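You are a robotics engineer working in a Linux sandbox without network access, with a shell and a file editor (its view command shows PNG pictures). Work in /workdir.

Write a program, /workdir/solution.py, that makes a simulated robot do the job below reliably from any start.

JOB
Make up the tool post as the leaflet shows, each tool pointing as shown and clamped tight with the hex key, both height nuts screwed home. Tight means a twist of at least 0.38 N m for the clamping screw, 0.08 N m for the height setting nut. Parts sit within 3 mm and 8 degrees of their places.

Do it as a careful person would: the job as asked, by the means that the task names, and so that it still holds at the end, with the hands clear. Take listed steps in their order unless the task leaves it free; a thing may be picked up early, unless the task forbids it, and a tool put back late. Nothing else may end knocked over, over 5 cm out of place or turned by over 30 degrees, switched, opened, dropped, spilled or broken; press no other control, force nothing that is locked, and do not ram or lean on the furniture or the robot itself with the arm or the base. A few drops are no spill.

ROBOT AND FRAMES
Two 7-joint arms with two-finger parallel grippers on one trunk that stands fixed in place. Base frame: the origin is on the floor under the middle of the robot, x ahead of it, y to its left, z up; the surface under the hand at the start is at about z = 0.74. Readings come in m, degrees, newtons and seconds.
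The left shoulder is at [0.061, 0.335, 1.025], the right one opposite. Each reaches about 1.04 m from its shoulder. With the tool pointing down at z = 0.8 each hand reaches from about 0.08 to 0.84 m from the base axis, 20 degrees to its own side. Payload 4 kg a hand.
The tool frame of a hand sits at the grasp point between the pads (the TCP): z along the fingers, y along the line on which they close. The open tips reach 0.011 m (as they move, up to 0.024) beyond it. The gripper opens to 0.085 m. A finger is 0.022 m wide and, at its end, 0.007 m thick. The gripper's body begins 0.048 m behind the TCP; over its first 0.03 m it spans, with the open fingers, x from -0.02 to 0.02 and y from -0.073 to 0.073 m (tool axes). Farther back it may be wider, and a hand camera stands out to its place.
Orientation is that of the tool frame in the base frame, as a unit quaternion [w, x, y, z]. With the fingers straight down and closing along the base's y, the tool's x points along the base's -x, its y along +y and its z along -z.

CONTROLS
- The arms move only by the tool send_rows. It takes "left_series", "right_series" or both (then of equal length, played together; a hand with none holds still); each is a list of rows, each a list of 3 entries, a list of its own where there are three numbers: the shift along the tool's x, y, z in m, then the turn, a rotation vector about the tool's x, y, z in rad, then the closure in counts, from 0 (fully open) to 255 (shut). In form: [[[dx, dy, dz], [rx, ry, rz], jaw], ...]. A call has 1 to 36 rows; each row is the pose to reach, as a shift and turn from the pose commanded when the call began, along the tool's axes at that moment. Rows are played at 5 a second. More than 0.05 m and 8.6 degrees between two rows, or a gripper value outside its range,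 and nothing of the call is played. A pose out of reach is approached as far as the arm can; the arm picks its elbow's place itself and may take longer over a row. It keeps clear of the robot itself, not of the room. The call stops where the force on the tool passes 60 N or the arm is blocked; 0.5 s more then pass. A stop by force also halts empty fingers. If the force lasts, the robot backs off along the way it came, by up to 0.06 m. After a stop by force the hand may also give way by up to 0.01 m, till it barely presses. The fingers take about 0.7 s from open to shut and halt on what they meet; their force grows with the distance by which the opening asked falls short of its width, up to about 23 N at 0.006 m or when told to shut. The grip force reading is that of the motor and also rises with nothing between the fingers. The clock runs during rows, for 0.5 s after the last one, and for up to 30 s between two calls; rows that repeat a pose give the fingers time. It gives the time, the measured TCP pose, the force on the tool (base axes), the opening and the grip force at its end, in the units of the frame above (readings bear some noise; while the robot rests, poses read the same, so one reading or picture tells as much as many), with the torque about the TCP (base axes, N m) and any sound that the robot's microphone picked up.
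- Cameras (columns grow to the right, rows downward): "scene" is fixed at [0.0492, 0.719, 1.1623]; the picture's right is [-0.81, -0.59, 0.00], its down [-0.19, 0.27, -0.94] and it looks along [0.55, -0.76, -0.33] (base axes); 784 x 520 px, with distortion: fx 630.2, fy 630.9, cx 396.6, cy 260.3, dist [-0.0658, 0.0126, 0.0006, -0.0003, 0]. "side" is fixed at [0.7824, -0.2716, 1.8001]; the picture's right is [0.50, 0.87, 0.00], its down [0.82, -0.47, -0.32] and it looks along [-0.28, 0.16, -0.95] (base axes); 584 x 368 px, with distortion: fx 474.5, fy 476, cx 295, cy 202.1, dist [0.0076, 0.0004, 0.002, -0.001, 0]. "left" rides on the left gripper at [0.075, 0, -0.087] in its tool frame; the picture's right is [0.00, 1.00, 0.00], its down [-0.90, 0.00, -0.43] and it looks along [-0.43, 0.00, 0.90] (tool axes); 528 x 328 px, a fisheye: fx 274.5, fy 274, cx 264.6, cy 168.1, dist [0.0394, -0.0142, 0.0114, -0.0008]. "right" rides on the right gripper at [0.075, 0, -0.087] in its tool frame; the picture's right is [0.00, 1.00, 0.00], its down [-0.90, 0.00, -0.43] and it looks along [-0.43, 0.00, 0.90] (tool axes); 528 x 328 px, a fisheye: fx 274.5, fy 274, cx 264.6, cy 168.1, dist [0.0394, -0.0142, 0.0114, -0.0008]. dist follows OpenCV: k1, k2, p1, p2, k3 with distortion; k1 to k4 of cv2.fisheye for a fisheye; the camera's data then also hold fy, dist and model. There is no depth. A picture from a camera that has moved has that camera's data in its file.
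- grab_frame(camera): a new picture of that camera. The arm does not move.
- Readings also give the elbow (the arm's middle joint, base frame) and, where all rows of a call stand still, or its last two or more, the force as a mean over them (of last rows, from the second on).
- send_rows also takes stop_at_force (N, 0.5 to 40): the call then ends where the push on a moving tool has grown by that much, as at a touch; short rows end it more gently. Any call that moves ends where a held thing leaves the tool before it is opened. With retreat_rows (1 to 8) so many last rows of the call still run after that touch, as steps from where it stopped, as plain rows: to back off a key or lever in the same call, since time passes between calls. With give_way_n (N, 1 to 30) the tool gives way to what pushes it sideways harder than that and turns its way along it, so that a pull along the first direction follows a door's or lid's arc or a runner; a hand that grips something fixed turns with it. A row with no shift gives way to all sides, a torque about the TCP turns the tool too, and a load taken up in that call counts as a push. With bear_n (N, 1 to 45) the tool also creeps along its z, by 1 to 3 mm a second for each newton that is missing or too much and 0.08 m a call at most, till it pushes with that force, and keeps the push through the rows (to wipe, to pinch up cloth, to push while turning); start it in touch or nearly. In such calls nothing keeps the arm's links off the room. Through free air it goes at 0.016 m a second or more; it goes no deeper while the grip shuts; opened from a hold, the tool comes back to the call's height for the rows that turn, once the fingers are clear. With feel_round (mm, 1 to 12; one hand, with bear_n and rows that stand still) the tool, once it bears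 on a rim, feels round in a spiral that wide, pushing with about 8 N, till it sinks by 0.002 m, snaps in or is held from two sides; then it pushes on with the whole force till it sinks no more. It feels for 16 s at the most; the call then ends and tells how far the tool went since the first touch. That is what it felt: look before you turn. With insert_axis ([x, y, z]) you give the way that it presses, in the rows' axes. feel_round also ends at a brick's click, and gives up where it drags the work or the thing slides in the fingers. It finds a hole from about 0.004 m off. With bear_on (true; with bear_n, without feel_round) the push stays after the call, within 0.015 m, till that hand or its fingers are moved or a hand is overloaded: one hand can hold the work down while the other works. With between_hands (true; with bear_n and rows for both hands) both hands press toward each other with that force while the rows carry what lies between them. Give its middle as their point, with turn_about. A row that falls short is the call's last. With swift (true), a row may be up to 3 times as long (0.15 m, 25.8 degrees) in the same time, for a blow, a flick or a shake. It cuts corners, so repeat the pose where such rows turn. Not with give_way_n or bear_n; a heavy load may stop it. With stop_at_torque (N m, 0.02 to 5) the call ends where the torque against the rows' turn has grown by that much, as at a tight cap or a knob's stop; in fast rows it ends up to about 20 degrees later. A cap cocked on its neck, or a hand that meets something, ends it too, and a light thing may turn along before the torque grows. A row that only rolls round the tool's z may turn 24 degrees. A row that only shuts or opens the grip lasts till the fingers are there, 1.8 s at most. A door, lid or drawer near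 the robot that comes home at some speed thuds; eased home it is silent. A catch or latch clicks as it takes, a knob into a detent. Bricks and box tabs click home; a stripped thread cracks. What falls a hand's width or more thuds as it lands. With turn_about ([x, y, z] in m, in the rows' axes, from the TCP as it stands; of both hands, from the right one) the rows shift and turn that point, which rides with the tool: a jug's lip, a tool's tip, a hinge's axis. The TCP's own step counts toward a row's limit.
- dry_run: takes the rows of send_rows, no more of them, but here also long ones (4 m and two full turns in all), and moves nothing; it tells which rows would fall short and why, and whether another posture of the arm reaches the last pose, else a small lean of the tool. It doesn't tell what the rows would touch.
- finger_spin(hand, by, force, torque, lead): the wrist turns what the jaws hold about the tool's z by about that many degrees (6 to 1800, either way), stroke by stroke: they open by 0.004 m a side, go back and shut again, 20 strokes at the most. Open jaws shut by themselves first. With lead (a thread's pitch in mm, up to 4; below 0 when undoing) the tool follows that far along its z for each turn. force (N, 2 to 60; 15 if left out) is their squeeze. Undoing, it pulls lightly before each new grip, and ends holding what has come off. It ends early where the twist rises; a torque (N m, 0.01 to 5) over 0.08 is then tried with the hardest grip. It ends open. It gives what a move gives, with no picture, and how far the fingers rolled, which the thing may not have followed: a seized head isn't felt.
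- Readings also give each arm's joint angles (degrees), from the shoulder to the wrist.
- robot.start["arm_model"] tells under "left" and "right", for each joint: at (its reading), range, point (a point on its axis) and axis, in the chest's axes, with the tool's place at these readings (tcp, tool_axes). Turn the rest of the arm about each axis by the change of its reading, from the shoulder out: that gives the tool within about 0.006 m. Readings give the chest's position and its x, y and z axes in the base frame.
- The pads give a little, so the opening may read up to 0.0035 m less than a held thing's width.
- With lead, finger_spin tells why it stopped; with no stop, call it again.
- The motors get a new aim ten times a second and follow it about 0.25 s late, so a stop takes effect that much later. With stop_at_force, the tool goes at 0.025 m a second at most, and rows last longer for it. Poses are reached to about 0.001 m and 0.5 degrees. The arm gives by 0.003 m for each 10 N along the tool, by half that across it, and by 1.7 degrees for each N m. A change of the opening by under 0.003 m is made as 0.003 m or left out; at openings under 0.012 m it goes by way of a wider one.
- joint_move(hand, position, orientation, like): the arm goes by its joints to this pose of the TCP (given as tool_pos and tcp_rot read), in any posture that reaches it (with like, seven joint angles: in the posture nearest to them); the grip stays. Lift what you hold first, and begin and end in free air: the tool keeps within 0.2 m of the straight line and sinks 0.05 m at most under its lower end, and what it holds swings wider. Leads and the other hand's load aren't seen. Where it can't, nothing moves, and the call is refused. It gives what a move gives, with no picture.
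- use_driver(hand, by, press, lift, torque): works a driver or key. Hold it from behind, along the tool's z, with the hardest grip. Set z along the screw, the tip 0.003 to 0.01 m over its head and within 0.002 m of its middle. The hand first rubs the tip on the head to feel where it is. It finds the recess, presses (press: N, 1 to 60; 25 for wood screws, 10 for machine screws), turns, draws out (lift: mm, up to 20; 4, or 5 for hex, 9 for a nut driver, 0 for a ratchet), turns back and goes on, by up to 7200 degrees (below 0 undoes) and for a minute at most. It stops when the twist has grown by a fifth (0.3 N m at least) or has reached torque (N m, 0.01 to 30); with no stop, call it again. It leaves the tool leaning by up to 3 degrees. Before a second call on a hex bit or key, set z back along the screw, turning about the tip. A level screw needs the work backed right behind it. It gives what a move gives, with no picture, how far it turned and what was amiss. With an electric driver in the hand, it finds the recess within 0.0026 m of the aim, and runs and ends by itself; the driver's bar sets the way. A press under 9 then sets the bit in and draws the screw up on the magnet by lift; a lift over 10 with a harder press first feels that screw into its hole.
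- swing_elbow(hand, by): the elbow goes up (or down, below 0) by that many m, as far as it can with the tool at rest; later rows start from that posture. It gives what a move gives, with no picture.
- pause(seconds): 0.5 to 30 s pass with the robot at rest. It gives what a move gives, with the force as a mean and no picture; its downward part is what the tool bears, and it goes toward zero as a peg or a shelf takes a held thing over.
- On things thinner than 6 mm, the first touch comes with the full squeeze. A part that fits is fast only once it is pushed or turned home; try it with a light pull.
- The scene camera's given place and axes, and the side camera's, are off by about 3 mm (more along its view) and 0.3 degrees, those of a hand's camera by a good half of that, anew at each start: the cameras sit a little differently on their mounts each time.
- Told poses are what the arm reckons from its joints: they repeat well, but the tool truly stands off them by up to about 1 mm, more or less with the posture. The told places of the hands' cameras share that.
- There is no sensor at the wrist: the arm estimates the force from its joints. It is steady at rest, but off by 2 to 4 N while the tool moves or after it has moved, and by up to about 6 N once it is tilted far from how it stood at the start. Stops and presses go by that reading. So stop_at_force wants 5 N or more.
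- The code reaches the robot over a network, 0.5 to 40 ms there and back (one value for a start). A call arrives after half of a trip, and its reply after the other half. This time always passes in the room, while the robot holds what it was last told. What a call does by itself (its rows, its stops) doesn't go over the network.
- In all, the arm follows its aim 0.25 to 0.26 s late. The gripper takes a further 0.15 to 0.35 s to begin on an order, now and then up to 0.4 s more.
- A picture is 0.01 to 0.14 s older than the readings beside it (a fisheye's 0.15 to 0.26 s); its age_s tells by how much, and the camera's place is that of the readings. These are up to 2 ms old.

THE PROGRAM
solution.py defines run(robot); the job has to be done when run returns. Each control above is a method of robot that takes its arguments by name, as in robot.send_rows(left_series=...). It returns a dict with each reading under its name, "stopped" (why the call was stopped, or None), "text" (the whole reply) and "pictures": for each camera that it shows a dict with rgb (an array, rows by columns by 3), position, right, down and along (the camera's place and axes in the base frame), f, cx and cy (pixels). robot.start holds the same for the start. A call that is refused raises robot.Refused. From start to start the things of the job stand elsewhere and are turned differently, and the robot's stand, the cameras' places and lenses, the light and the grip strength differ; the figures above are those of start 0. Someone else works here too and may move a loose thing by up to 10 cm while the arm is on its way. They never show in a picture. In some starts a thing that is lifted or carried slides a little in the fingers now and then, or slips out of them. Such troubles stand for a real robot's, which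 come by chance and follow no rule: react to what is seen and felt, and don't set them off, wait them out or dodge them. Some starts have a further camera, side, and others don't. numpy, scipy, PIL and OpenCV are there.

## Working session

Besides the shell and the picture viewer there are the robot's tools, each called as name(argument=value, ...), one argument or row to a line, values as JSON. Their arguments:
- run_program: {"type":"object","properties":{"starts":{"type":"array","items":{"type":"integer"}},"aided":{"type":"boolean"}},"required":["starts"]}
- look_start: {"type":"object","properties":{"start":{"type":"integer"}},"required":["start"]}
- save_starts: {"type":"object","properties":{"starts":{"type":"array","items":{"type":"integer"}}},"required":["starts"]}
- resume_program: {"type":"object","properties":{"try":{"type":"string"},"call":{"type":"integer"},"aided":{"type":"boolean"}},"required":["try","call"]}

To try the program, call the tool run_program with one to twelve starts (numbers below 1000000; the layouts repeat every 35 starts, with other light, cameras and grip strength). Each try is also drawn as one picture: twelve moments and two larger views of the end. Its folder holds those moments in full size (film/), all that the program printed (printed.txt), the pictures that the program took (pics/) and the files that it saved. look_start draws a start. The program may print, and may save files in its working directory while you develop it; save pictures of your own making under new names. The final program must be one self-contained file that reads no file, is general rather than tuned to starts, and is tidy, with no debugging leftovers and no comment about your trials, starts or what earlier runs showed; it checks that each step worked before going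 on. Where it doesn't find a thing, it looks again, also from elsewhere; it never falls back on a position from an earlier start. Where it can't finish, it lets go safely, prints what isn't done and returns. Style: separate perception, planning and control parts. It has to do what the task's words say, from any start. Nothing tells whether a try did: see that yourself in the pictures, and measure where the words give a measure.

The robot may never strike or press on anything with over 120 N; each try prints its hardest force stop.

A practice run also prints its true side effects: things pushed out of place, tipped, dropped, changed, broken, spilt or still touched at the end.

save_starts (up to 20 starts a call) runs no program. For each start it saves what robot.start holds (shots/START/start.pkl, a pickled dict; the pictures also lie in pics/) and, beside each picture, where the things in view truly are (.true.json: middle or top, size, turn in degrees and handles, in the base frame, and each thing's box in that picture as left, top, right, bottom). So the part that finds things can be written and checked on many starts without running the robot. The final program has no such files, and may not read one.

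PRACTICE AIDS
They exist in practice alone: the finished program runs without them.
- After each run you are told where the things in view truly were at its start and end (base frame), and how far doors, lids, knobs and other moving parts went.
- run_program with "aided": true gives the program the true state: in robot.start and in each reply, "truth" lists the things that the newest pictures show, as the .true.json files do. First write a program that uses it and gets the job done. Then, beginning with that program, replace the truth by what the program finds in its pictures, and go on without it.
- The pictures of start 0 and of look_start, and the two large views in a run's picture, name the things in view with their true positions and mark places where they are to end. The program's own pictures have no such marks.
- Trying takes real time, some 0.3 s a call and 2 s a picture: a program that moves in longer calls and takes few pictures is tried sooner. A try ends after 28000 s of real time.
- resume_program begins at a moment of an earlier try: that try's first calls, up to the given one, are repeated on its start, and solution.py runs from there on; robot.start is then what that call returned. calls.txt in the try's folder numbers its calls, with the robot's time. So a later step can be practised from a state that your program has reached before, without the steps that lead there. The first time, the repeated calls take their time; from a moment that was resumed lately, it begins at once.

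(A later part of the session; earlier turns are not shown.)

```bash
cd /workdir && cat src/20_view.py src/25_coarse.py src/27_relief.py
```

```text
# ======================================================================================================
# Perception
# ======================================================================================================

class Body:
    """A shape at a pose."""

    def __init__(self, shape, T):
        self.shape, self.T = shape, T

    @property
    def middle(self):
        return apply(self.T, self.shape.middle)

    def depth(self, points):
        return self.shape.depth(apply(inverse(self.T), points))

    def hides(self, points, eye):
        back = inverse(self.T)
        return self.shape.hides(apply(back, points), apply(back, eye))


class View:
    """One picture with its camera. `mount` corrects the told pose of the camera, in the camera's own frame."""

    def __init__(self, picture, mount=np.eye(4), screens=()):
        self.rgb = np.asarray(picture['rgb'])
        self.size = np.array(self.rgb.shape[1::-1])
        self.told = pose(picture['position'], frame(picture['along'], picture['down']))
        self.T = self.told @ mount
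        self.focal = np.array([picture['f'], picture.get('fy', picture['f'])], float)
        self.centre = np.array([picture['cx'], picture['cy']], float)
        self.dist = np.array(picture.get('dist', np.zeros(5)), float)
        self.fisheye = picture.get('model') == 'fisheye'
        self.screens = list(screens)
        self.fresh = np.ones(self.rgb.shape[:2], np.float32)     # 0 where an edge belongs to something known
        self.smooth = cv2.GaussianBlur(self.rgb.astype(np.float32), (0, 0), 0.7)
        grain = np.linalg.norm(np.diff(self.smooth, axis=1), axis=2) / np.sqrt(self.smooth[:, 1:].mean(2) + 20)
        self.faint = max(2.0 * float(np.median(grain)), 0.2)     # the contrast at which an edge counts half

    @property
    def eye(self):
        return self.T[:3, 3]

    def project(self, points):
        c = (np.asarray(points, float) - self.eye) @ self.T[:3, :3]
        k = self.dist
        if self.fisheye:
            r = np.hypot(c[..., 0], c[..., 1]) + 1e-12
            t = np.minimum(np.arctan2(r, c[..., 2]), 1.5)
            t2 = t * t
            xy = c[..., :2] * (t * (1 + t2 * (k[0] + t2 * (k[1] + t2 * (k[2] + t2 * k[3])))) / r)[..., None]
        else:
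            depth = np.maximum(c[..., 2], 1e-3)
            x, y = np.clip(c[..., 0] / depth, -1.3, 1.3), np.clip(c[..., 1] / depth, -1.3, 1.3)
            r2 = x * x + y * y
            g = 1 + r2 * (k[0] + r2 * (k[1] + r2 * k[4]))
            xy = np.stack([x * g + 2 * k[2] * x * y + k[3] * (r2 + 2 * x * x),
                           y * g + k[2] * (r2 + 2 * y * y) + 2 * k[3] * x * y], -1)
        return xy * self.focal + self.centre

    def linearise(self, points):
        """Pixels of the points, and their change with a move of the points (... x 2 x 3)."""
        pixels = self.project(points)
        moved = self.project(np.asarray(points)[..., None, :] + 1e-5 * np.eye(3))
        return pixels, np.swapaxes(moved - pixels[..., None, :], -1, -2) / 1e-5

    def contains(self, pixels, margin=4):
        return ((pixels > margin) & (pixels < self.size - 1 - margin)).all(-1)

    def tint(self):
        """Brightness and warmth of each pixel, as logarithms, with the grey bench at zero."""
        logs = np.log(self.smooth + 5)
        tint = np.dstack([logs.mean(2), logs[..., 0] - logs[..., 2]])
        upper = tint[:int(0.65 * len(tint)):3, ::3].reshape(-1, 2)
        upper = upper[upper[:, 0] > np.median(upper[:, 0]) - 0.6]
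        return tint - np.median(upper[abs(upper[:, 1] - np.percentile(upper[:, 1], 30)) < 0.12], 0).astype(np.float32)

    def sample(self, image, pixels):
        p = np.asarray(pixels, np.float32)
        return cv2.remap(image, p[..., 0], p[..., 1], cv2.INTER_LINEAR, borderMode=cv2.BORDER_REPLICATE)

    def discount(self, bodies, areas=()):
        """Mark known bodies (of a flat slab the edges alone) and areas, given by their corners, as telling nothing new."""
        self.fresh[:] = 1
        rims = [(corners, True) for corners in areas]
        for body in bodies:
            slab = body.shape in SLABS
            if slab:
                corners = apply(body.T, body.shape.solids[0].corners)
                rims += [(corners[face], False) for face in ([0, 2, 6, 4], [1, 3, 7, 5])]
            if body.shape is not REST and self.contains(self.project(body.middle), -150):
                for solid in body.shape.solids[slab:]:
                    outline = cv2.convexHull(self.project(apply(body.T, solid.corners)).astype(np.float32), returnPoints=False)
                    rims.append((apply(body.T, solid.corners[outline[:, 0]]), True))
        for corners, filled in rims:
            rim = np.linspace(corners, np.roll(corners, -1, 0), 40, axis=1).reshape(-1, 3)
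            pixels = [np.round(self.project(rim) * 16).astype(np.int32)]
            cv2.polylines(self.fresh, pixels, True, 0, 4, shift=4)
            if filled:
                cv2.fillPoly(self.fresh, pixels, 0, shift=4)

    def hidden(self, points, others=()):
        """Which points the hand or other things hide."""
        hidden = np.zeros(len(points), bool)
        if len(points):
            rays = unit(points - self.eye)
            for body in [*self.screens, *others]:
                to_body = body.middle - self.eye
                near = ~hidden & (np.linalg.norm(np.cross(rays, to_body), axis=1) < body.shape.radius)
                if near.any():
                    hidden[near] = body.hides(points[near], self.eye)
        return hidden


class Trace:
    """The visible edges of a body in one view, and the picture's edges found across each of their points."""

    def __init__(self, body, view, reach, others=()):
        points, tangents = body.shape.edges(apply(inverse(body.T), view.eye))
        points, tangents = apply(body.T, points), tangents @ body.T[:3, :3].T
        pixels, slopes = view.linearise(points)
        along = np.einsum('nij,nj->ni', slopes, tangents)
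        length = np.linalg.norm(along, axis=1) * body.shape.step
        keep = view.contains(pixels) & (length > 0.2 * body.shape.step * np.linalg.norm(slopes[:, 0], axis=1))
        keep[keep] = ~view.hidden(points[keep], others)
        self.points, self.pixels, self.length = points[keep], pixels[keep], length[keep]
        along = unit(along[keep])
        self.normals = np.c_[-along[:, 1], along[:, 0]]
        self.slopes = np.einsum('ni,nij->nj', self.normals, slopes[keep])
        self.offsets, self.strengths = np.zeros((2, len(self.points), 3))
        if len(self.points):
            self._search(view, along, reach)

    def _search(self, view, along, reach):
        steps = np.arange(-math.ceil(reach) - 1.5, math.ceil(reach) + 2, 0.5)
        line = self.pixels[:, None] + steps[:, None] * self.normals[:, None]
        before, at, after = (view.sample(view.smooth, line + k * along[:, None]) for k in (-1.2, 0, 1.2))
        profile = (before + at + after) / 3
        across = np.linalg.norm(profile[:, 2:] - profile[:, :-2], axis=2)
        lengthwise = np.linalg.norm(after - before, axis=2)[:, 1:-1] / 2.4
        contrast = (across - lengthwise) / np.sqrt(profile[:, 1:-1].mean(2) + 20)
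        a, b, c = across[:, :-2], across[:, 1:-1], across[:, 2:]
        peaks = np.where((b >= a) & (b > c), contrast[:, 1:-1].clip(0), 0)
        places = steps[2:-2] + 0.25 * (a - c) / np.minimum(a - 2 * b + c, -1e-6)
        best = np.argsort(-peaks, axis=1)[:, :3]
        strength = np.take_along_axis(peaks, best, 1)
        self.offsets = np.take_along_axis(places, best, 1).clip(-50, 50)
        self.strengths = strength ** 2 / (strength ** 2 + view.faint ** 2)

    def pull(self, moved, sigma):
        """For points that have moved so far across their edges: where the picture wants each, and how firmly."""
        share = self.strengths * np.exp(-0.5 * ((self.offsets - moved[:, None]) / sigma) ** 2)
        total = share.sum(1)
        return (share * self.offsets).sum(1) / (total + 1e-9), total / (total + 0.25) * np.minimum(self.length, 3) / 3

    def match(self, sigma=0.7):
        """How well each point sits on an edge of the picture, from 0 to 1."""
        return (self.strengths * np.exp(-0.5 * (self.offsets / sigma) ** 2)).max(1)


class Freedom:
    """Up to six unknowns of a fit: a shift and a turn along the axes of the frame `where`, with their spreads."""

    def __init__(self, where, shift_mm, turn_degrees):
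        self.where = where
        self.spread = np.r_[np.broadcast_to(shift_mm, 3) * MM, np.radians(np.broadcast_to(turn_degrees, 3))] + 1e-7
        self.value = np.zeros(6)

    @property
    def local(self):
        return pose(self.value[:3], spin(self.value[3:]))

    def motion(self, where=None):
        where = self.where if where is None else where
        return where @ self.local @ inverse(where)

    def slopes(self, trace, where):
        arm = trace.points - apply(where, self.value[:3])
        return np.c_[trace.slopes @ where[:3, :3], np.cross(arm, trace.slopes) @ where[:3, :3]]


class Link:
    """A body seen in a view, with the freedoms that move the body and those that move the camera on its mount."""

    def __init__(self, body, view, body_moves=(), camera_moves=(), others=()):
        self.body, self.view, self.others = body, view, others
        self.body_moves, self.camera_moves = body_moves, camera_moves
        self.body_start, self.view_start = body.T, view.T

    def update(self):
        self.body.T, self.view.T = self.body_start, self.view_start
        for freedom in self.body_moves:
            self.body.T = freedom.motion() @ self.body.T
        for freedom in self.camera_moves:
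            self.view.T = freedom.motion(self.frame_of(freedom)) @ self.view.T

    def frame_of(self, freedom):
        return self.view_start if freedom.where is None else freedom.where


EDGE_NOISE = 0.6    # pixels


def adjust(links, reaches=(5, 3, 2, 1.5)):
    """Move bodies and cameras until the edges of the shapes lie on those in the pictures. Gives the covariance."""
    freedoms = list({id(f): f for link in links for f in [*link.body_moves, *link.camera_moves]}.values())
    column = {id(f): slice(6 * i, 6 * i + 6) for i, f in enumerate(freedoms)}
    spread = np.concatenate([f.spread for f in freedoms])
    for reach in reaches:
        traces, rows = [], []
        for link in links:
            trace = Trace(link.body, link.view, reach, link.others)
            J = np.zeros((len(trace.points), len(spread)))
            for f in link.body_moves:
                J[:, column[id(f)]] += f.slopes(trace, f.where)
            for f in link.camera_moves:
                J[:, column[id(f)]] -= f.slopes(trace, link.frame_of(f))
            traces.append(trace)
            rows.append(J * spread)
        start = np.concatenate([f.value for f in freedoms]) / spread
        step = np.zeros(len(spread))
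        for sigma in np.geomspace(reach * 0.6, max(reach * 0.3, 0.6), 5):
            H, g = np.eye(len(spread)), -start
            for trace, J in zip(traces, rows):
                target, weight = trace.pull(J @ step, sigma)
                weighted = J.T * weight / max(sigma, EDGE_NOISE) ** 2
                H, g = H + weighted @ J, g + weighted @ target
            step = np.linalg.solve(H, g)
        for f in freedoms:
            f.value = f.value + (step * spread)[column[id(f)]]
        for link in links:
            link.update()
    return np.linalg.inv(H) * np.outer(spread, spread)


def grid_points(x_range, y_range, cell, height):
    xs, ys = np.arange(*x_range, cell), np.arange(*y_range, cell)
    return np.stack(np.broadcast_arrays(xs[:, None], ys[None, :], height), -1)


def spot_block(views, bench):
    """Where the blue foot plate is, to a centimetre or two; None if no view shows it."""
    cell = 0.005
    points = grid_points((0.3, 0.95), (-0.5, 0.5), cell, bench + 0.014)
    votes = np.zeros(points.shape[:2], np.float32)
    for view in views:
        pixels = view.project(points)
        seen = view.contains(pixels)
        colour = view.sample(view.smooth, pixels)
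        blueness = np.log((colour[..., 2] + 10) / (colour[..., 0] + 10))
        if seen.any():
            votes += seen * (blueness - np.median(blueness[seen]) > 0.4)
    share = cv2.blur(votes.clip(0, 2), (round(0.17 / cell), round(0.12 / cell)))
    if share.max() < 0.15:
        return None
    return points[share > 0.9 * share.max()].mean(0) - 0.014 * Z




class Relief:
    """What several views from above tell together, on a grid over the bench.

    `edges` holds for each storey the level edges on which the views agree (directions as double angles), `tint` their
    mean tint, and `busy` how much they disagree at the height of the bench and the boards: there something stands.
    """

    CELL, STOREY, SPAN = 1.25 * MM, 3 * MM, 260

    def __init__(self, views, bench, low, high, storeys=29):
        self.bench, self.origin = bench, np.array([low[0], low[1], bench])
        size = np.ceil((np.array(high[:2]) - low[:2]) / self.CELL).astype(int)
        sums, weights = np.zeros((storeys, *size, 4), np.float32), np.full((storeys, *size), 0.05, np.float32)
        moments = {floor: np.zeros((*size, 4), np.float32) for floor in (0, round(BOARD_TOP * MM / self.STOREY))}
        for view in (v for v in views if v.eye[2] > bench + 0.13):
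            layers, weight, detail = self._from_above(view)
            for storey in range(storeys):
                self._add(sums[storey], layers, view, storey)
                self._add(weights[storey], weight, view, storey)
            for storey, total in moments.items():
                self._add(total, detail, view, storey)
        sums /= weights[..., None]
        self.edges, self.tint = sums[..., 0] + 1j * sums[..., 1], sums[..., 2:]
        self.soft = np.array([cv2.GaussianBlur(s[..., :2].copy(), (0, 0), 1.0) for s in sums]).view(np.complex64)[..., 0]
        spreads = [cv2.blur((second - first ** 2 / (w + 1e-6)) / (w - ww / (w + 1e-6) + 0.05), (9, 9))
                   for w, first, second, ww in (np.moveaxis(m, -1, 0) for m in moments.values())]
        self.busy = np.sqrt(np.minimum(*spreads).clip(0))

    def _add(self, total, sheet, view, storey):
        scale = (view.eye[2] - self.bench - storey * self.STOREY) / self.SPAN / self.CELL
        offset = (view.eye - self.origin)[:2] / self.CELL - scale * self.SPAN
        (x0, y0), (x1, y1) = np.clip([offset, offset + 2 * scale * self.SPAN], 0, total.shape[:2]).astype(int)
        if x1 > x0 and y1 > y0:
            matrix = np.array([[scale, 0, offset[1] - y0], [0, scale, offset[0] - x0]])
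            total[x0:x1, y0:y1] += cv2.warpAffine(sheet, matrix, (y1 - y0, x1 - x0))

    def _from_above(self, view):
        """The picture as if taken straight down, as weighted layers of edges and tint, the weight, and fine detail."""
        rays = grid_points(*[(-self.SPAN, self.SPAN + 1)] * 2, 1, -self.SPAN) / self.SPAN
        points = view.eye + rays * (view.eye[2] - self.bench)
        pixels, some = view.project(points), points[5::10, 5::10]
        covered = view.hidden(some.reshape(-1, 3)).reshape(some.shape[:2]).astype(np.uint8)
        free = view.contains(pixels) & (cv2.resize(cv2.dilate(covered, np.ones((3, 3))), pixels.shape[:2]) == 0)
        flat, tint = view.sample(view.smooth, pixels), view.sample(view.tint, pixels)
        fresh = free * view.sample(view.fresh, pixels)
        gx, gy = (cv2.Sobel(flat, cv2.CV_32F, *order, scale=0.25) for order in ((0, 1), (1, 0)))
        double = -((gx + 1j * gy) ** 2).sum(2) / (flat.mean(2) + 20)
        peak = cv2.dilate(abs(double), np.ones((5, 5)))
        double *= fresh * abs(double) / (peak + 1e-6) / (peak + 8 * view.faint ** 2)
        steep = (-unit(rays)[..., 2] ** 3).astype(np.float32)
        weight = free * steep ** 2
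        layers = cv2.GaussianBlur(np.dstack([double.real, double.imag, tint]) * weight[..., None], (0, 0), 0.8)
        fresh = cv2.erode(fresh, np.ones((3, 3)))
        fine, broad = (cv2.GaussianBlur(tint[..., 0] * fresh, (0, 0), s) / (cv2.GaussianBlur(fresh, (0, 0), s) + 1e-4)
                       for s in (1.0, 4.5))
        detail, w = fine - broad, fresh * steep
        return layers, weight, np.dstack([w, w * detail, w * detail ** 2, w * w])

    def cells(self, heights, tints, busy, reach=7):
        """Points of the bench above which there is such a tint at one of the heights, and something stands near."""
        fits = np.any([in_range(cv2.blur(self.tint[round(h * MM / self.STOREY)], (3, 3)), tints) for h in heights], 0)
        index = 2 * np.argwhere((fits & (cv2.dilate(self.busy, np.ones((reach, reach))) > busy))[::2, ::2])
        return self.origin + np.c_[index * self.CELL, np.zeros(len(index))]

    def busy_at(self, cells):
        return self.busy.take(self._steps(cells - self.origin))

    def front_edge(self, before):
        """The x of the bench's front edge: the longest line across the grid before that x."""
        lines = self.edges[0, :round((before - self.origin[0]) / self.CELL)].real.mean(1)
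        return self.origin[0] + self.CELL * np.argmin(lines)

    def _steps(self, points):
        _, nx, ny = self.edges.shape
        return np.round(points / [self.CELL, self.CELL, self.STOREY]).astype(int) @ [ny, 1, nx * ny]

    def scan(self, sketch, T, cells):
        """The score of a sketch, at the pose T moved to each of the cells."""
        points, directions = sketch.at(T)
        index = self._steps(cells - self.origin)[:, None] + self._steps(points)
        return (self.soft.take(index, mode='clip') @ directions).real

    def climb(self, sketch, T, shift_mm, turn_degrees):
        """The best pose near T, by an ever narrower random search, and its score."""
        random = np.random.default_rng(0)
        for width in np.geomspace(1, 0.15, 6):
            draws = random.normal(size=(160, 6)) * width * np.r_[np.array(shift_mm) * MM, np.radians(turn_degrees)]
            draws[0] = 0
            middle = apply(T, sketch.middle)
            poses = np.tile(T, (len(draws), 1, 1))
            poses[:, :3, :3] = Rotation.from_rotvec(draws[:, 3:]).as_matrix() @ T[:3, :3]
            poses[:, :3, 3] = middle + draws[:, :3] - poses[:, :3, :3] @ sketch.middle
            points, directions = sketch.at(poses)
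            points[..., 2] = points[..., 2].clip(self.bench)
            field = self.soft if width > 0.4 else self.edges
            scores = (field.take(self._steps(points - self.origin), mode='clip') * directions).sum(1).real
            T = poses[scores.argmax()]
        return T, scores.max()


def in_range(tint, tints):
    (darkest, brightest), (coldest, warmest) = tints
    return (darkest < tint[..., 0]) & (tint[..., 0] < brightest) & (coldest < tint[..., 1]) & (tint[..., 1] < warmest)


class Sketch:
    """The level edges of a shape as they are seen from above, in one of the ways it can lie."""

    def __init__(self, shape, rotation, most=90, below=np.inf):
        eyes = [(Z + lean * level(a)) @ rotation + shape.middle for a, lean in ((0, 0), *((a, 0.3) for a in (45, 135, 225, 315)))]
        walls = []
        for solid in (s for s in shape.solids if isinstance(s, Round)):
            outline = solid.outline(eyes[0], shape.step)
            inward = (solid.middle - outline) * [1, 1, 0]
            walls += [outline, outline + 0.6 * inward + 0.92 * solid.radius * unit(rotation[2] * [1, 1, 0])]    # the gleam
        points = np.vstack([shape.edge_points, *walls])
        tangents = np.vstack([shape.edge_tangents, np.tile(Z, (len(points) - len(shape.edge_points), 1))])
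        weights = np.mean([~shape.hides(points, eye) for eye in eyes], 0) * (1 - (tangents @ rotation[2]) ** 2)
        keep = np.flatnonzero((weights > 0.25) & (points @ rotation[2] < below))
        keep = keep[np.linspace(0, len(keep) - 1, min(most, len(keep))).astype(int)]
        self.points, self.tangents, self.weights = points[keep], tangents[keep], weights[keep] / weights[keep].sum()
        self.middle = shape.middle

    def at(self, T):
        back = np.swapaxes(T[..., :3, :3], -1, -2)
        tangents = self.tangents @ back
        doubles = np.exp(-2j * np.arctan2(tangents[..., 1], tangents[..., 0])) * self.weights
        return self.points @ back + T[..., None, :3, 3], doubles.astype(np.complex64)


def resting(shape, rotation, floor):
    """The pose of a shape so turned, with its middle over the origin and its lowest corner at the floor."""
    return pose(np.r_[-(rotation @ shape.middle)[:2], floor - (shape.corners @ rotation[2]).min()], rotation)


class Stance:
    """A way to lie, up to the yaw: flat on one of some floors, or leaning at about such a slant."""

    def __init__(self, pitch=0, roll=0, period=360, floors=(0, BOARD_TOP), leaning=False):
        self.rotation, self.period = rot(Y, pitch) @ rot(X, roll), period
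        self.floors, self.leaning = np.array(floors) * MM, leaning
        self.shift_mm, self.turn_degrees = ((2, 2, 2), (6, 6, 4)) if leaning else ((2, 2, 0.4), (0.5, 0.5, 4))


@functools.cache
def sketch_of(shape, stance):
    return Sketch(shape, stance.rotation, below=0.08 if shape is LEAFLET else np.inf)


def search(relief, shape, stance, cells, most, yaws=range(360), possible=lambda T: True):
    """The likeliest poses of a shape in a stance above the cells, with their scores."""
    sketch = sketch_of(shape, stance)
    size = np.linalg.norm((sketch.points - shape.middle) @ stance.rotation[:2].T, axis=1).max()
    yaws = yaws[:stance.period:max(1, round(math.degrees(3.5 * MM / size)))]
    found = []
    for floor in stance.floors:
        poses = [resting(shape, rot(Z, yaw) @ stance.rotation, floor) for yaw in yaws]
        scores = np.array([relief.scan(sketch, T, cells) for T in poses])
        for _ in range(most):
            i, k = np.unravel_index(scores.argmax(), scores.shape)
            if scores[i, k] > 0.015:
                T, score = relief.climb(sketch, shifted(poses[i], cells[k]), stance.shift_mm, stance.turn_degrees)
                found += [(T, score)] * bool(possible(T))
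            scores[np.ix_(abs(wrap(np.array(yaws) - yaws[i])) < 40, np.linalg.norm(cells - cells[k], axis=1) < 0.006)] = 0
    return sorted(found, key=lambda item: -item[1])[:most]
```

```bash
cd /workdir && cat src/30_parts.py src/35_world.py
```

```text
# Tints: a range of brightness and a range of warmth.
DARK, COPPER, SILVER = ((-3, -0.15), (-0.4, 0.3)), ((-1, 0.5), (0.55, 2)), ((-0.6, 1.5), (-0.1, 0.35))
WOOD, GOLD = ((-0.3, 2), (0.3, 2)), ((-0.3, 2), (0.55, 3))
BUSY = 0.055


class Kind:
    """A sort of loose part: how many there are, how they look and lie, and the turns that leave them the same."""

    def __init__(self, shape, count, tints, heights, lies, twins=(np.eye(3),), round_=False):
        self.shape, self.name, self.count, self.tints, self.stances = shape, shape.name, count, tints, lies
        self.heights = heights
        self.twins = [turned(np.eye(4), rotation, shape.middle) for rotation in twins]
        self.round = round_

    def tinted(self, tints):
        """Whether these tints, one for each view, may be those of such a part."""
        (darkest, brightest), (coldest, warmest) = self.tints
        return len(tints) > 0 and in_range(np.median(tints, 0), ((darkest - 0.4, brightest + 0.1), (coldest - 0.1, warmest + 0.1)))


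def leaning(*slants, floors=(0, BOARD_TOP)):
    return [Stance(pitch, roll, floors=floors, leaning=True) for pitch, roll in slants]


PLUNGERS = Kind(PLUNGER, 2, COPPER, (15, 24), [Stance(period=180), Stance(90, period=90), *leaning((30, 0), (0, 30))],
                [rot(Z, a) @ rot(X, b) for a in (0, 180) for b in (0, 90, 180, 270)])
SPINDLES = Kind(SPINDLE, 2, SILVER, (18, 27, 42, 54),
                [Stance(period=60), Stance(82), Stance(180, period=1),
                 *leaning((15, 0), (65, 0), (100, 0))], [rot(Z, 60 * k) for k in range(6)])
HOLDERS = Kind(HOLDER, 2, DARK, (36, 45), [Stance(), Stance(90), Stance(-90), Stance(roll=90),
                                           *leaning((16, 0), (-16, 0), (0, 9), (0, -9), floors=(0, 5))])
TOOLS = Kind(TOOL, 2, DARK, (12, 21, 27), [Stance(floors=(0, BOARD_TOP, 16)), *leaning((7, 0), (-7, 0), (15, 0))])
SCREWS = Kind(SCREW, 4, SILVER, (9, 18, 27, 39), [Stance(period=1), Stance(180, period=1),
                                                  Stance(82), *leaning((60, 0), (105, 0))], round_=True)
NUTS = Kind(NUT, 2, SILVER, (21, 30, 39), [Stance(period=1), Stance(180, period=1), Stance(98),
                                           *leaning((20, 0), (75, 0), (115, 0))], round_=True)
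KEYS = Kind(KEY, 1, DARK, (6, 15, 21), [Stance(roll=roll, floors=(0, BOARD_TOP, 16)) for roll in (90, -90)]
            + leaning((0, 80), (0, 100), (0, -80), (0, -100), floors=(0, 8)))
KINDS = (HOLDERS, TOOLS, KEYS, NUTS, SPINDLES, PLUNGERS, SCREWS)


class Part(Body):
    def __init__(self, kind, T):
        super().__init__(kind.shape, T)
        self.kind, self.match, self.evidence = kind, 0.0, 0.0
        self.seat = None    # where on the block it has been fitted
        self.views = []     # close views of it as it lies now
        self.failures = collections.Counter()    # of the grasps that were tried on it


def best_views(views, body, count, others=()):
    """The views that show most of a body."""
    points = apply(body.T, body.shape.middle + 0.5 * (body.shape.skin[::max(1, len(body.shape.skin) // 12)] - body.shape.middle))
    worth = []
    for view in views:
        seen = view.contains(view.project(points))
        seen[seen] = ~view.hidden(points[seen], others)
        worth.append(seen.mean() / np.linalg.norm(view.eye - body.middle) ** 2)
    return [views[k] for k in np.argsort(worth)[::-1][:count] if worth[k] > 0.3 * max(worth)]


def refit(body, views, shift_mm, turn_degrees, others=(), reaches=(4, 2.5, 1.5), slack=0.3):
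    """Fit a body to the views; gives the covariance. The cameras may give way by `slack` millimetres meanwhile."""
    moves = Freedom(pose(body.middle), shift_mm, turn_degrees)
    links = [Link(body, view, [moves], [Freedom(None, slack, slack / 10)], others) for view in views]
    spread = adjust(links, reaches)[:6, :6] if links else np.eye(6)
    body.match, body.evidence = agreement(body, views, others)
    for link in links:
        link.view.T = link.view_start
    return spread


def flat_pose(part, bench):
    """The pose near its own in which a part lies flat on the bench, on a board or in a socket; None if it leans."""
    up = part.T[2, :3]
    ups = [twin[:3, :3] @ stance.rotation[2] for stance in part.kind.stances if not stance.leaning for twin in part.kind.twins]
    if part.kind.tints is SILVER:
        ups = [math.hypot(*u[:2]) * level(heading(up)) + u[2] * Z for u in ups]
    nearest = min(ups, key=lambda u: angle(u, up))
    T = turned(part.T, spin(swing(part.T[:3, :3] @ nearest, Z)), part.middle)
    drops = bench + MM * np.array([0, BOARD_TOP, SOCKET_FLOOR, 16]) - apply(T, part.shape.corners)[:, 2].min()
    drop = drops[np.argmin(abs(drops))]
    return shifted(T, drop * Z) if angle(nearest, up) < 7 and abs(drop) < 0.003 else None


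def refine(part, views, others, bench):
    """Fit a part to close views, lying flat unless it looks clearly better otherwise."""
    free = Part(part.kind, part.T)
    refit(free, views, 2, 4, others, (6, 4, 2.5, 1.5))
    flats = [Part(part.kind, T) for T in (flat_pose(part, bench), flat_pose(free, bench)) if T is not None]
    for flat in flats:
        refit(flat, views, (2, 2, 0.1), (0.1, 0.1, 4), others, (5, 3, 1.5))
    doubt = 0.08 if borne(free, others, bench, 0.0015) else 0.4
    best = max([free, *flats], key=lambda p: p.match - doubt * (p is free))
    part.T, part.match = best.T, best.match


def gauge_grip(part, tool, grasp, grip, view, others, play=1.0):
    """Fit a held part to the picture of its own hand, from a guess of its pose in the tool frame."""
    fit = Part(part.kind, tool @ grip)
    moves = Freedom(pose(apply(fit.T, grasp.point), tool[:3, :3]), (0.4 * play, 0.7, 0.2 * play), (0.6, 0.6 * play, 0.8))
    adjust([Link(fit, view, [moves], (), others)], (5, 3, 2, 1.5))
    fit.match = agreement(fit, [view], others)[0]
    return fit


def slid_grips(tool, grasp, grip):
    """Guesses of a grip after the part has slid down between the pads, or swung about them."""
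    down = unit(-tool[2, :3] * [1, 0, 1])
    return [shifted(turned(grip, rot(Y, turn), apply(grip, grasp.point)), drop * MM * down)
            for drop in (-3, 0, 3, 6, 9) for turn in (0, -8, 8, -18, 18)]


def agreement(body, views, others=()):
    """The share of a body's edges that the pictures show, and their length in millimetres beyond chance."""
    traces = [Trace(body, view, 2, others) for view in views]
    fresh = [view.fresh[tuple(np.round(t.pixels).astype(int).T[::-1])] for view, t in zip(views, traces)]
    total = sum(t.length @ f for t, f in zip(traces, fresh))
    if total < 20:
        return 0.0, 0.0
    share = sum(t.match() * f @ t.length for t, f in zip(traces, fresh)) / total
    return share, (share - 0.3) * np.mean([f.sum() for f in fresh]) * body.shape.step / MM


def tint_of(body, views, others=()):
    """The tint of a body's surface in each view that shows it."""
    tints = []
    for view in views:
        points = apply(body.T, body.shape.skin)
        points = points[view.contains(view.project(points))]
        points = points[~view.hidden(points, [body, *others])]
        if len(points) > 3:
            tints.append(np.median(view.sample(view.tint, view.project(points)[None])[0], 0))
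    return np.array(tints).reshape(-1, 2)


def overlap(a, b):
    """How deep two bodies reach into each other; below zero, the gap between them."""
    if np.linalg.norm(a.middle - b.middle) > a.shape.radius + b.shape.radius + 0.005:
        return -0.005
    points = apply(inverse(b.T) @ a.T, a.shape.bulk)
    depth = -b.shape.depth(points)
    for hole in b.shape.holes:
        depth = np.minimum(depth, hole.depth(points))
    return depth.max()


def borne(body, others, bench, play):
    """Whether a body rests on something and reaches into nothing, give or take the play."""
    deepest = max(bench - apply(body.T, body.shape.corners)[:, 2].min(), *[overlap(body, other) for other in others])
    return abs(deepest) < play


def find_fixture(relief, views, shape, cells, yaws, others=()):
    """A thing that stands flat on the bench at one of the cells; None if there is none."""
    bodies = []
    for T, _ in search(relief, shape, Stance(floors=[0]), cells, 3, yaws):
        bodies.append(Body(shape, pose(np.r_[T[:2, 3], relief.bench], rot(Z, heading(T[:3, 0])))))
        refit(bodies[-1], best_views(views, bodies[-1], 5, others), (3, 3, 0.3), (0, 0, 2), others)
    best = max(bodies, key=lambda body: body.match, default=None)
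    return best if best and best.match > 0.35 else None


def insert_shows(tool, views, others):
    """Above zero if the views show a bright insert where this pose of a tool has it, below zero if dark steel."""
    vote = 0.0
    for view in views:
        points = apply(tool.T, np.vstack([INSERT, INSERT - 0.018 * X - MM * Z]))
        facing = unit(view.eye - points[0]) @ tool.T[:3, 2]
        if facing > 0.3 and view.contains(view.project(points)).all() and not view.hidden(points, others).any():
            insert, shank = np.median(view.sample(view.tint, view.project(points).reshape(2, -1, 2)), axis=1)
            vote += facing * (1 if (insert - shank).sum() > 0.6 else -1)
    return vote


def settle_tool(tool, views, others):
    """Tell which end of a tool is the point and which face bears the gold insert."""
    variants = []
    for (flip, about), roll in itertools.product(((0, 0), (180, 0), (180, -5)), (0, 90, 180, 270)):
        variant = Part(TOOLS, tool.T @ turned(np.eye(4), rot(Z, flip) @ rot(X, roll), TOOL.middle + about * MM * X))
        refit(variant, views, 1.5, 2, others, (3, 1.5))
        variants.append((variant.match + 0.08 * np.clip(insert_shows(variant, views, others), -2, 2), variant))
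    tool.T = max(variants, key=lambda item: item[0])[1].T


def explain(kinds, relief, views, cells, others):
    """The part that best explains what is seen above a patch of cells, or None."""
    best = None
    for slanted in (False, True):
        for kind in kinds:
            for stance in (s for s in kind.stances if s.leaning == slanted):
                for T, _ in search(relief, kind.shape, stance, cells, 1 if stance.period < 100 else 2,
                                   possible=lambda T: borne(Body(kind.shape, T), others, relief.bench, 0.0035)):
                    part = Part(kind, T)
                    shown = best_views(views, part, 5, others)
                    refit(part, shown, stance.shift_mm, stance.turn_degrees, others)
                    part.worth = part.evidence * part.match * (0.8 if slanted else 1)
                    if (part.match > 0.42 and (best is None or part.worth > best.worth)
                            and borne(part, others, relief.bench, 0.003) and kind.tinted(tint_of(part, shown, others))):
                        best = part
        if best and best.match > (0.55 if best.kind.tints is SILVER else 0.7):
            break
    if best and best.kind is TOOLS:
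        settle_tool(best, best_views(views, best, 6, others), others)
    return best


def sockets_of(body):
    """The sockets of a board: the kind of part that each takes, and the pose of that part in it."""
    return [(SPINDLES if bore > 10 else SCREWS, body.T @ pose(np.array([SOCKET_X, side * y, SOCKET_FLOOR]) * MM))
            for side, shape in BOARDS.items() if body.shape is shape for y, _, _, bore in SOCKETS]


def in_sockets(board, views, others):
    """The parts that stand in the sockets of a board."""
    for kind, T in sockets_of(board):
        parts = [Part(kind, T @ pose(rotation=rot(Z, yaw))) for yaw in ((0,) if kind.round else (0, 15, 30, 45))]
        shown = [] if any(overlap(parts[0], o) > 0.002 for o in others) else best_views(views, parts[0], 5, others)
        for part in parts:
            refit(part, shown, (0.7, 0.7, 0.3), (0.5, 0.5, 8), others)
        part = max(parts, key=lambda p: p.match)
        if part.match > 0.45 and kind.tinted(tint_of(part, shown, others)):
            yield part


def find_parts(wanted, views, known, bench, low, high, areas):
    """Find so many parts of each kind, patch by patch from the busiest on; the large ones first."""
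    for view in views:
        view.discount([])
    found = [part for board in known for part in in_sockets(board, views, known)
             if wanted.get(part.kind) and between(part.middle, low, high)]
    wanted = {kind: count - sum(p.kind is kind for p in found) for kind, count in wanted.items()}
    for group, radius in (((HOLDERS, TOOLS, KEYS), 0.06), ((PLUNGERS,), 0.016), ((NUTS, SPINDLES, SCREWS), 0.02)):
        kinds, parts = [kind for kind in group if wanted.get(kind, 0) > 0], []
        if not kinds:
            continue
        for view in views:
            view.discount([*known, *found], areas)
        relief = Relief(views, bench, low, high, 20)
        cells = relief.cells(sorted({h for kind in kinds for h in kind.heights}), kinds[0].tints, BUSY, round(radius / 0.003))
        cells = cells[outside(cells, [b for b in [*known, *found] if b.shape not in SLABS])]
        for _ in range(2 * sum(wanted[kind] for kind in kinds) + 8):
            if not len(cells) or all(sum(p.kind is k and p.match > 0.5 for p in parts) >= wanted[k] for k in kinds):
                break
            weights = relief.busy_at(cells)
            crowd = cKDTree(cells).query_ball_point(cells, radius / 3)
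            distance = np.linalg.norm(cells - cells[np.argmax([weights[near].sum() for near in crowd])], axis=1)
            part = explain(kinds, relief, views, cells[distance < radius], [*known, *found, *parts])
            keep = distance > radius / 2
            if part:
                parts.append(part)
                keep = (distance > radius / 10) & outside(cells, [part], radius / 3)
            cells = cells[keep]
        for kind in kinds:
            found += sorted((p for p in parts if p.kind is kind), key=lambda p: -p.worth)[:wanted[kind]]
    return found


def outside(cells, bodies, margin=0.004):
    """Which cells of the bench lie clear of the bodies, as seen from above."""
    clear = np.ones(len(cells), bool)
    for body in bodies:
        clear &= cKDTree(apply(body.T, body.shape.skin)[:, :2]).query(cells[:, :2])[0] > margin
    return clear


class World:
    """What is known of the bench and the things on it."""

    def __init__(self, bench):
        self.bench, self.front = bench, None
        self.block, self.leaflet, self.fixtures, self.parts = None, None, [], []
        self.home = None    # where the block stood at first

    def lacking(self):
        return {kind: kind.count - sum(part.kind is kind for part in self.parts) for kind in KINDS}

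    def bounds(self):
        """The corners of the part of the bench that belongs to the job."""
        return self.home[:3, 3] - [0.3, 0.55, 0], self.home[:3, 3] + [0.26, 0.55, 0]

    def move_block(self, T):
        for part in self.parts:
            if part.seat:
                part.T = T @ inverse(self.block.T) @ part.T
        self.block.T = T

    def track_block(self, view):
        """Follow small moves of the block; tells whether the picture shows it."""
        block = Body(BLOCK, self.block.T)
        refit(block, [view], (2, 2, 0.01), (0.01, 0.01, 1), self.parts, (6, 4, 2.5, 1.5), slack=0.2)
        self.block.match = block.match
        if block.match > 0.45:
            self.move_block(block.T)
        return block.match > 0.45

    @property
    def rest(self):
        return next((body for body in self.fixtures if body.shape is REST), None)

    def bodies(self, but=()):
        return [b for b in (self.block, *self.fixtures, *self.parts) if b and b not in but]

    def obstacles(self, but=()):
        return self.bodies(but) + ([self.leaflet, Body(LEAFLET_STAND, self.leaflet.T)] if self.leaflet else [])

    def blind_areas(self):
        """The leaflet and the floor before the bench, where no part is to be looked for."""
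        areas = [np.array([(self.front + 0.003 - x, y, self.bench) for x, y in ((0, -1), (0, 1), (0.4, 1), (0.4, -1))])]
        if self.leaflet:
            areas.append(apply(self.leaflet.T, [up * LEAFLET_UP + y * Y for up, y in (
                (-0.002, -0.218), (-0.002, 0.218), (0.3, 0.218), (0.3, -0.218))]))
        return areas

    def around(self, offset, half):
        """Cells of the bench about a spot given from the block."""
        cells = self.block.T[:3, 3] + offset + grid_points((-half, half), (-half, half), 0.003, 0).reshape(-1, 3)
        cells[:, 2] = self.bench
        return cells

    def find_block(self, views, near):
        relief = Relief(views, self.bench, near - 0.16, near + 0.16)
        cells = near + grid_points((-0.04, 0.04), (-0.04, 0.04), 0.002, 0).reshape(-1, 3)
        block = find_fixture(relief, views, BLOCK, cells, range(-30, 31))
        if block:
            self.move_block(shifted(block.T, (self.block.T - block.T)[2, 3] * Z))
        return block is not None

    def find_fixtures(self, views):
        middle = self.block.T[:3, 3]
        relief = Relief(views, self.bench, middle - [0.33, 0.45, 0], middle + [0.33, 0.45, 0])
        self.front = relief.front_edge(middle[0] - 0.2)
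        boards = [find_fixture(relief, views, BOARDS[side], self.around([-0.05, side * 0.245, 0], 0.07), range(-25, 26),
                               [self.block]) for side in BOTH]
        self.fixtures = [board for board in boards if board]
        cells = relief.cells([BOARD_TOP], WOOD, -1)
        cells = cells[(cells[:, 0] > self.front) & outside(cells, self.bodies(), 0.02)]
        rest = find_fixture(relief, views, REST, cells, range(180), self.bodies()) if len(cells) else None
        self.fixtures += [rest] if rest else []
        self.leaflet = find_fixture(relief, views, LEAFLET, self.around([0.17, 0, 0], 0.1), range(-25, 26), self.bodies())

    def find_parts(self, wanted, views, low, high, but=()):
        return find_parts(wanted, views, self.bodies(but), self.bench, np.maximum(low[:2], [self.front, -1]), high,
                          self.blind_areas())


def calibrate(block, views):
    """Fit the block and the camera's seat on the hand to views of the block from several sides."""
    block_moves, seat = Freedom(block.T, (5, 5, 0.7), (0.1, 0.1, 3)), Freedom(None, (1.5, 1.5, 2.5), 0.3)
    adjust([Link(block, view, [block_moves], [seat, Freedom(None, 0.3, 0.03)]) for view in views], (7, 5, 3, 2, 1.5))
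    return seat.local
```

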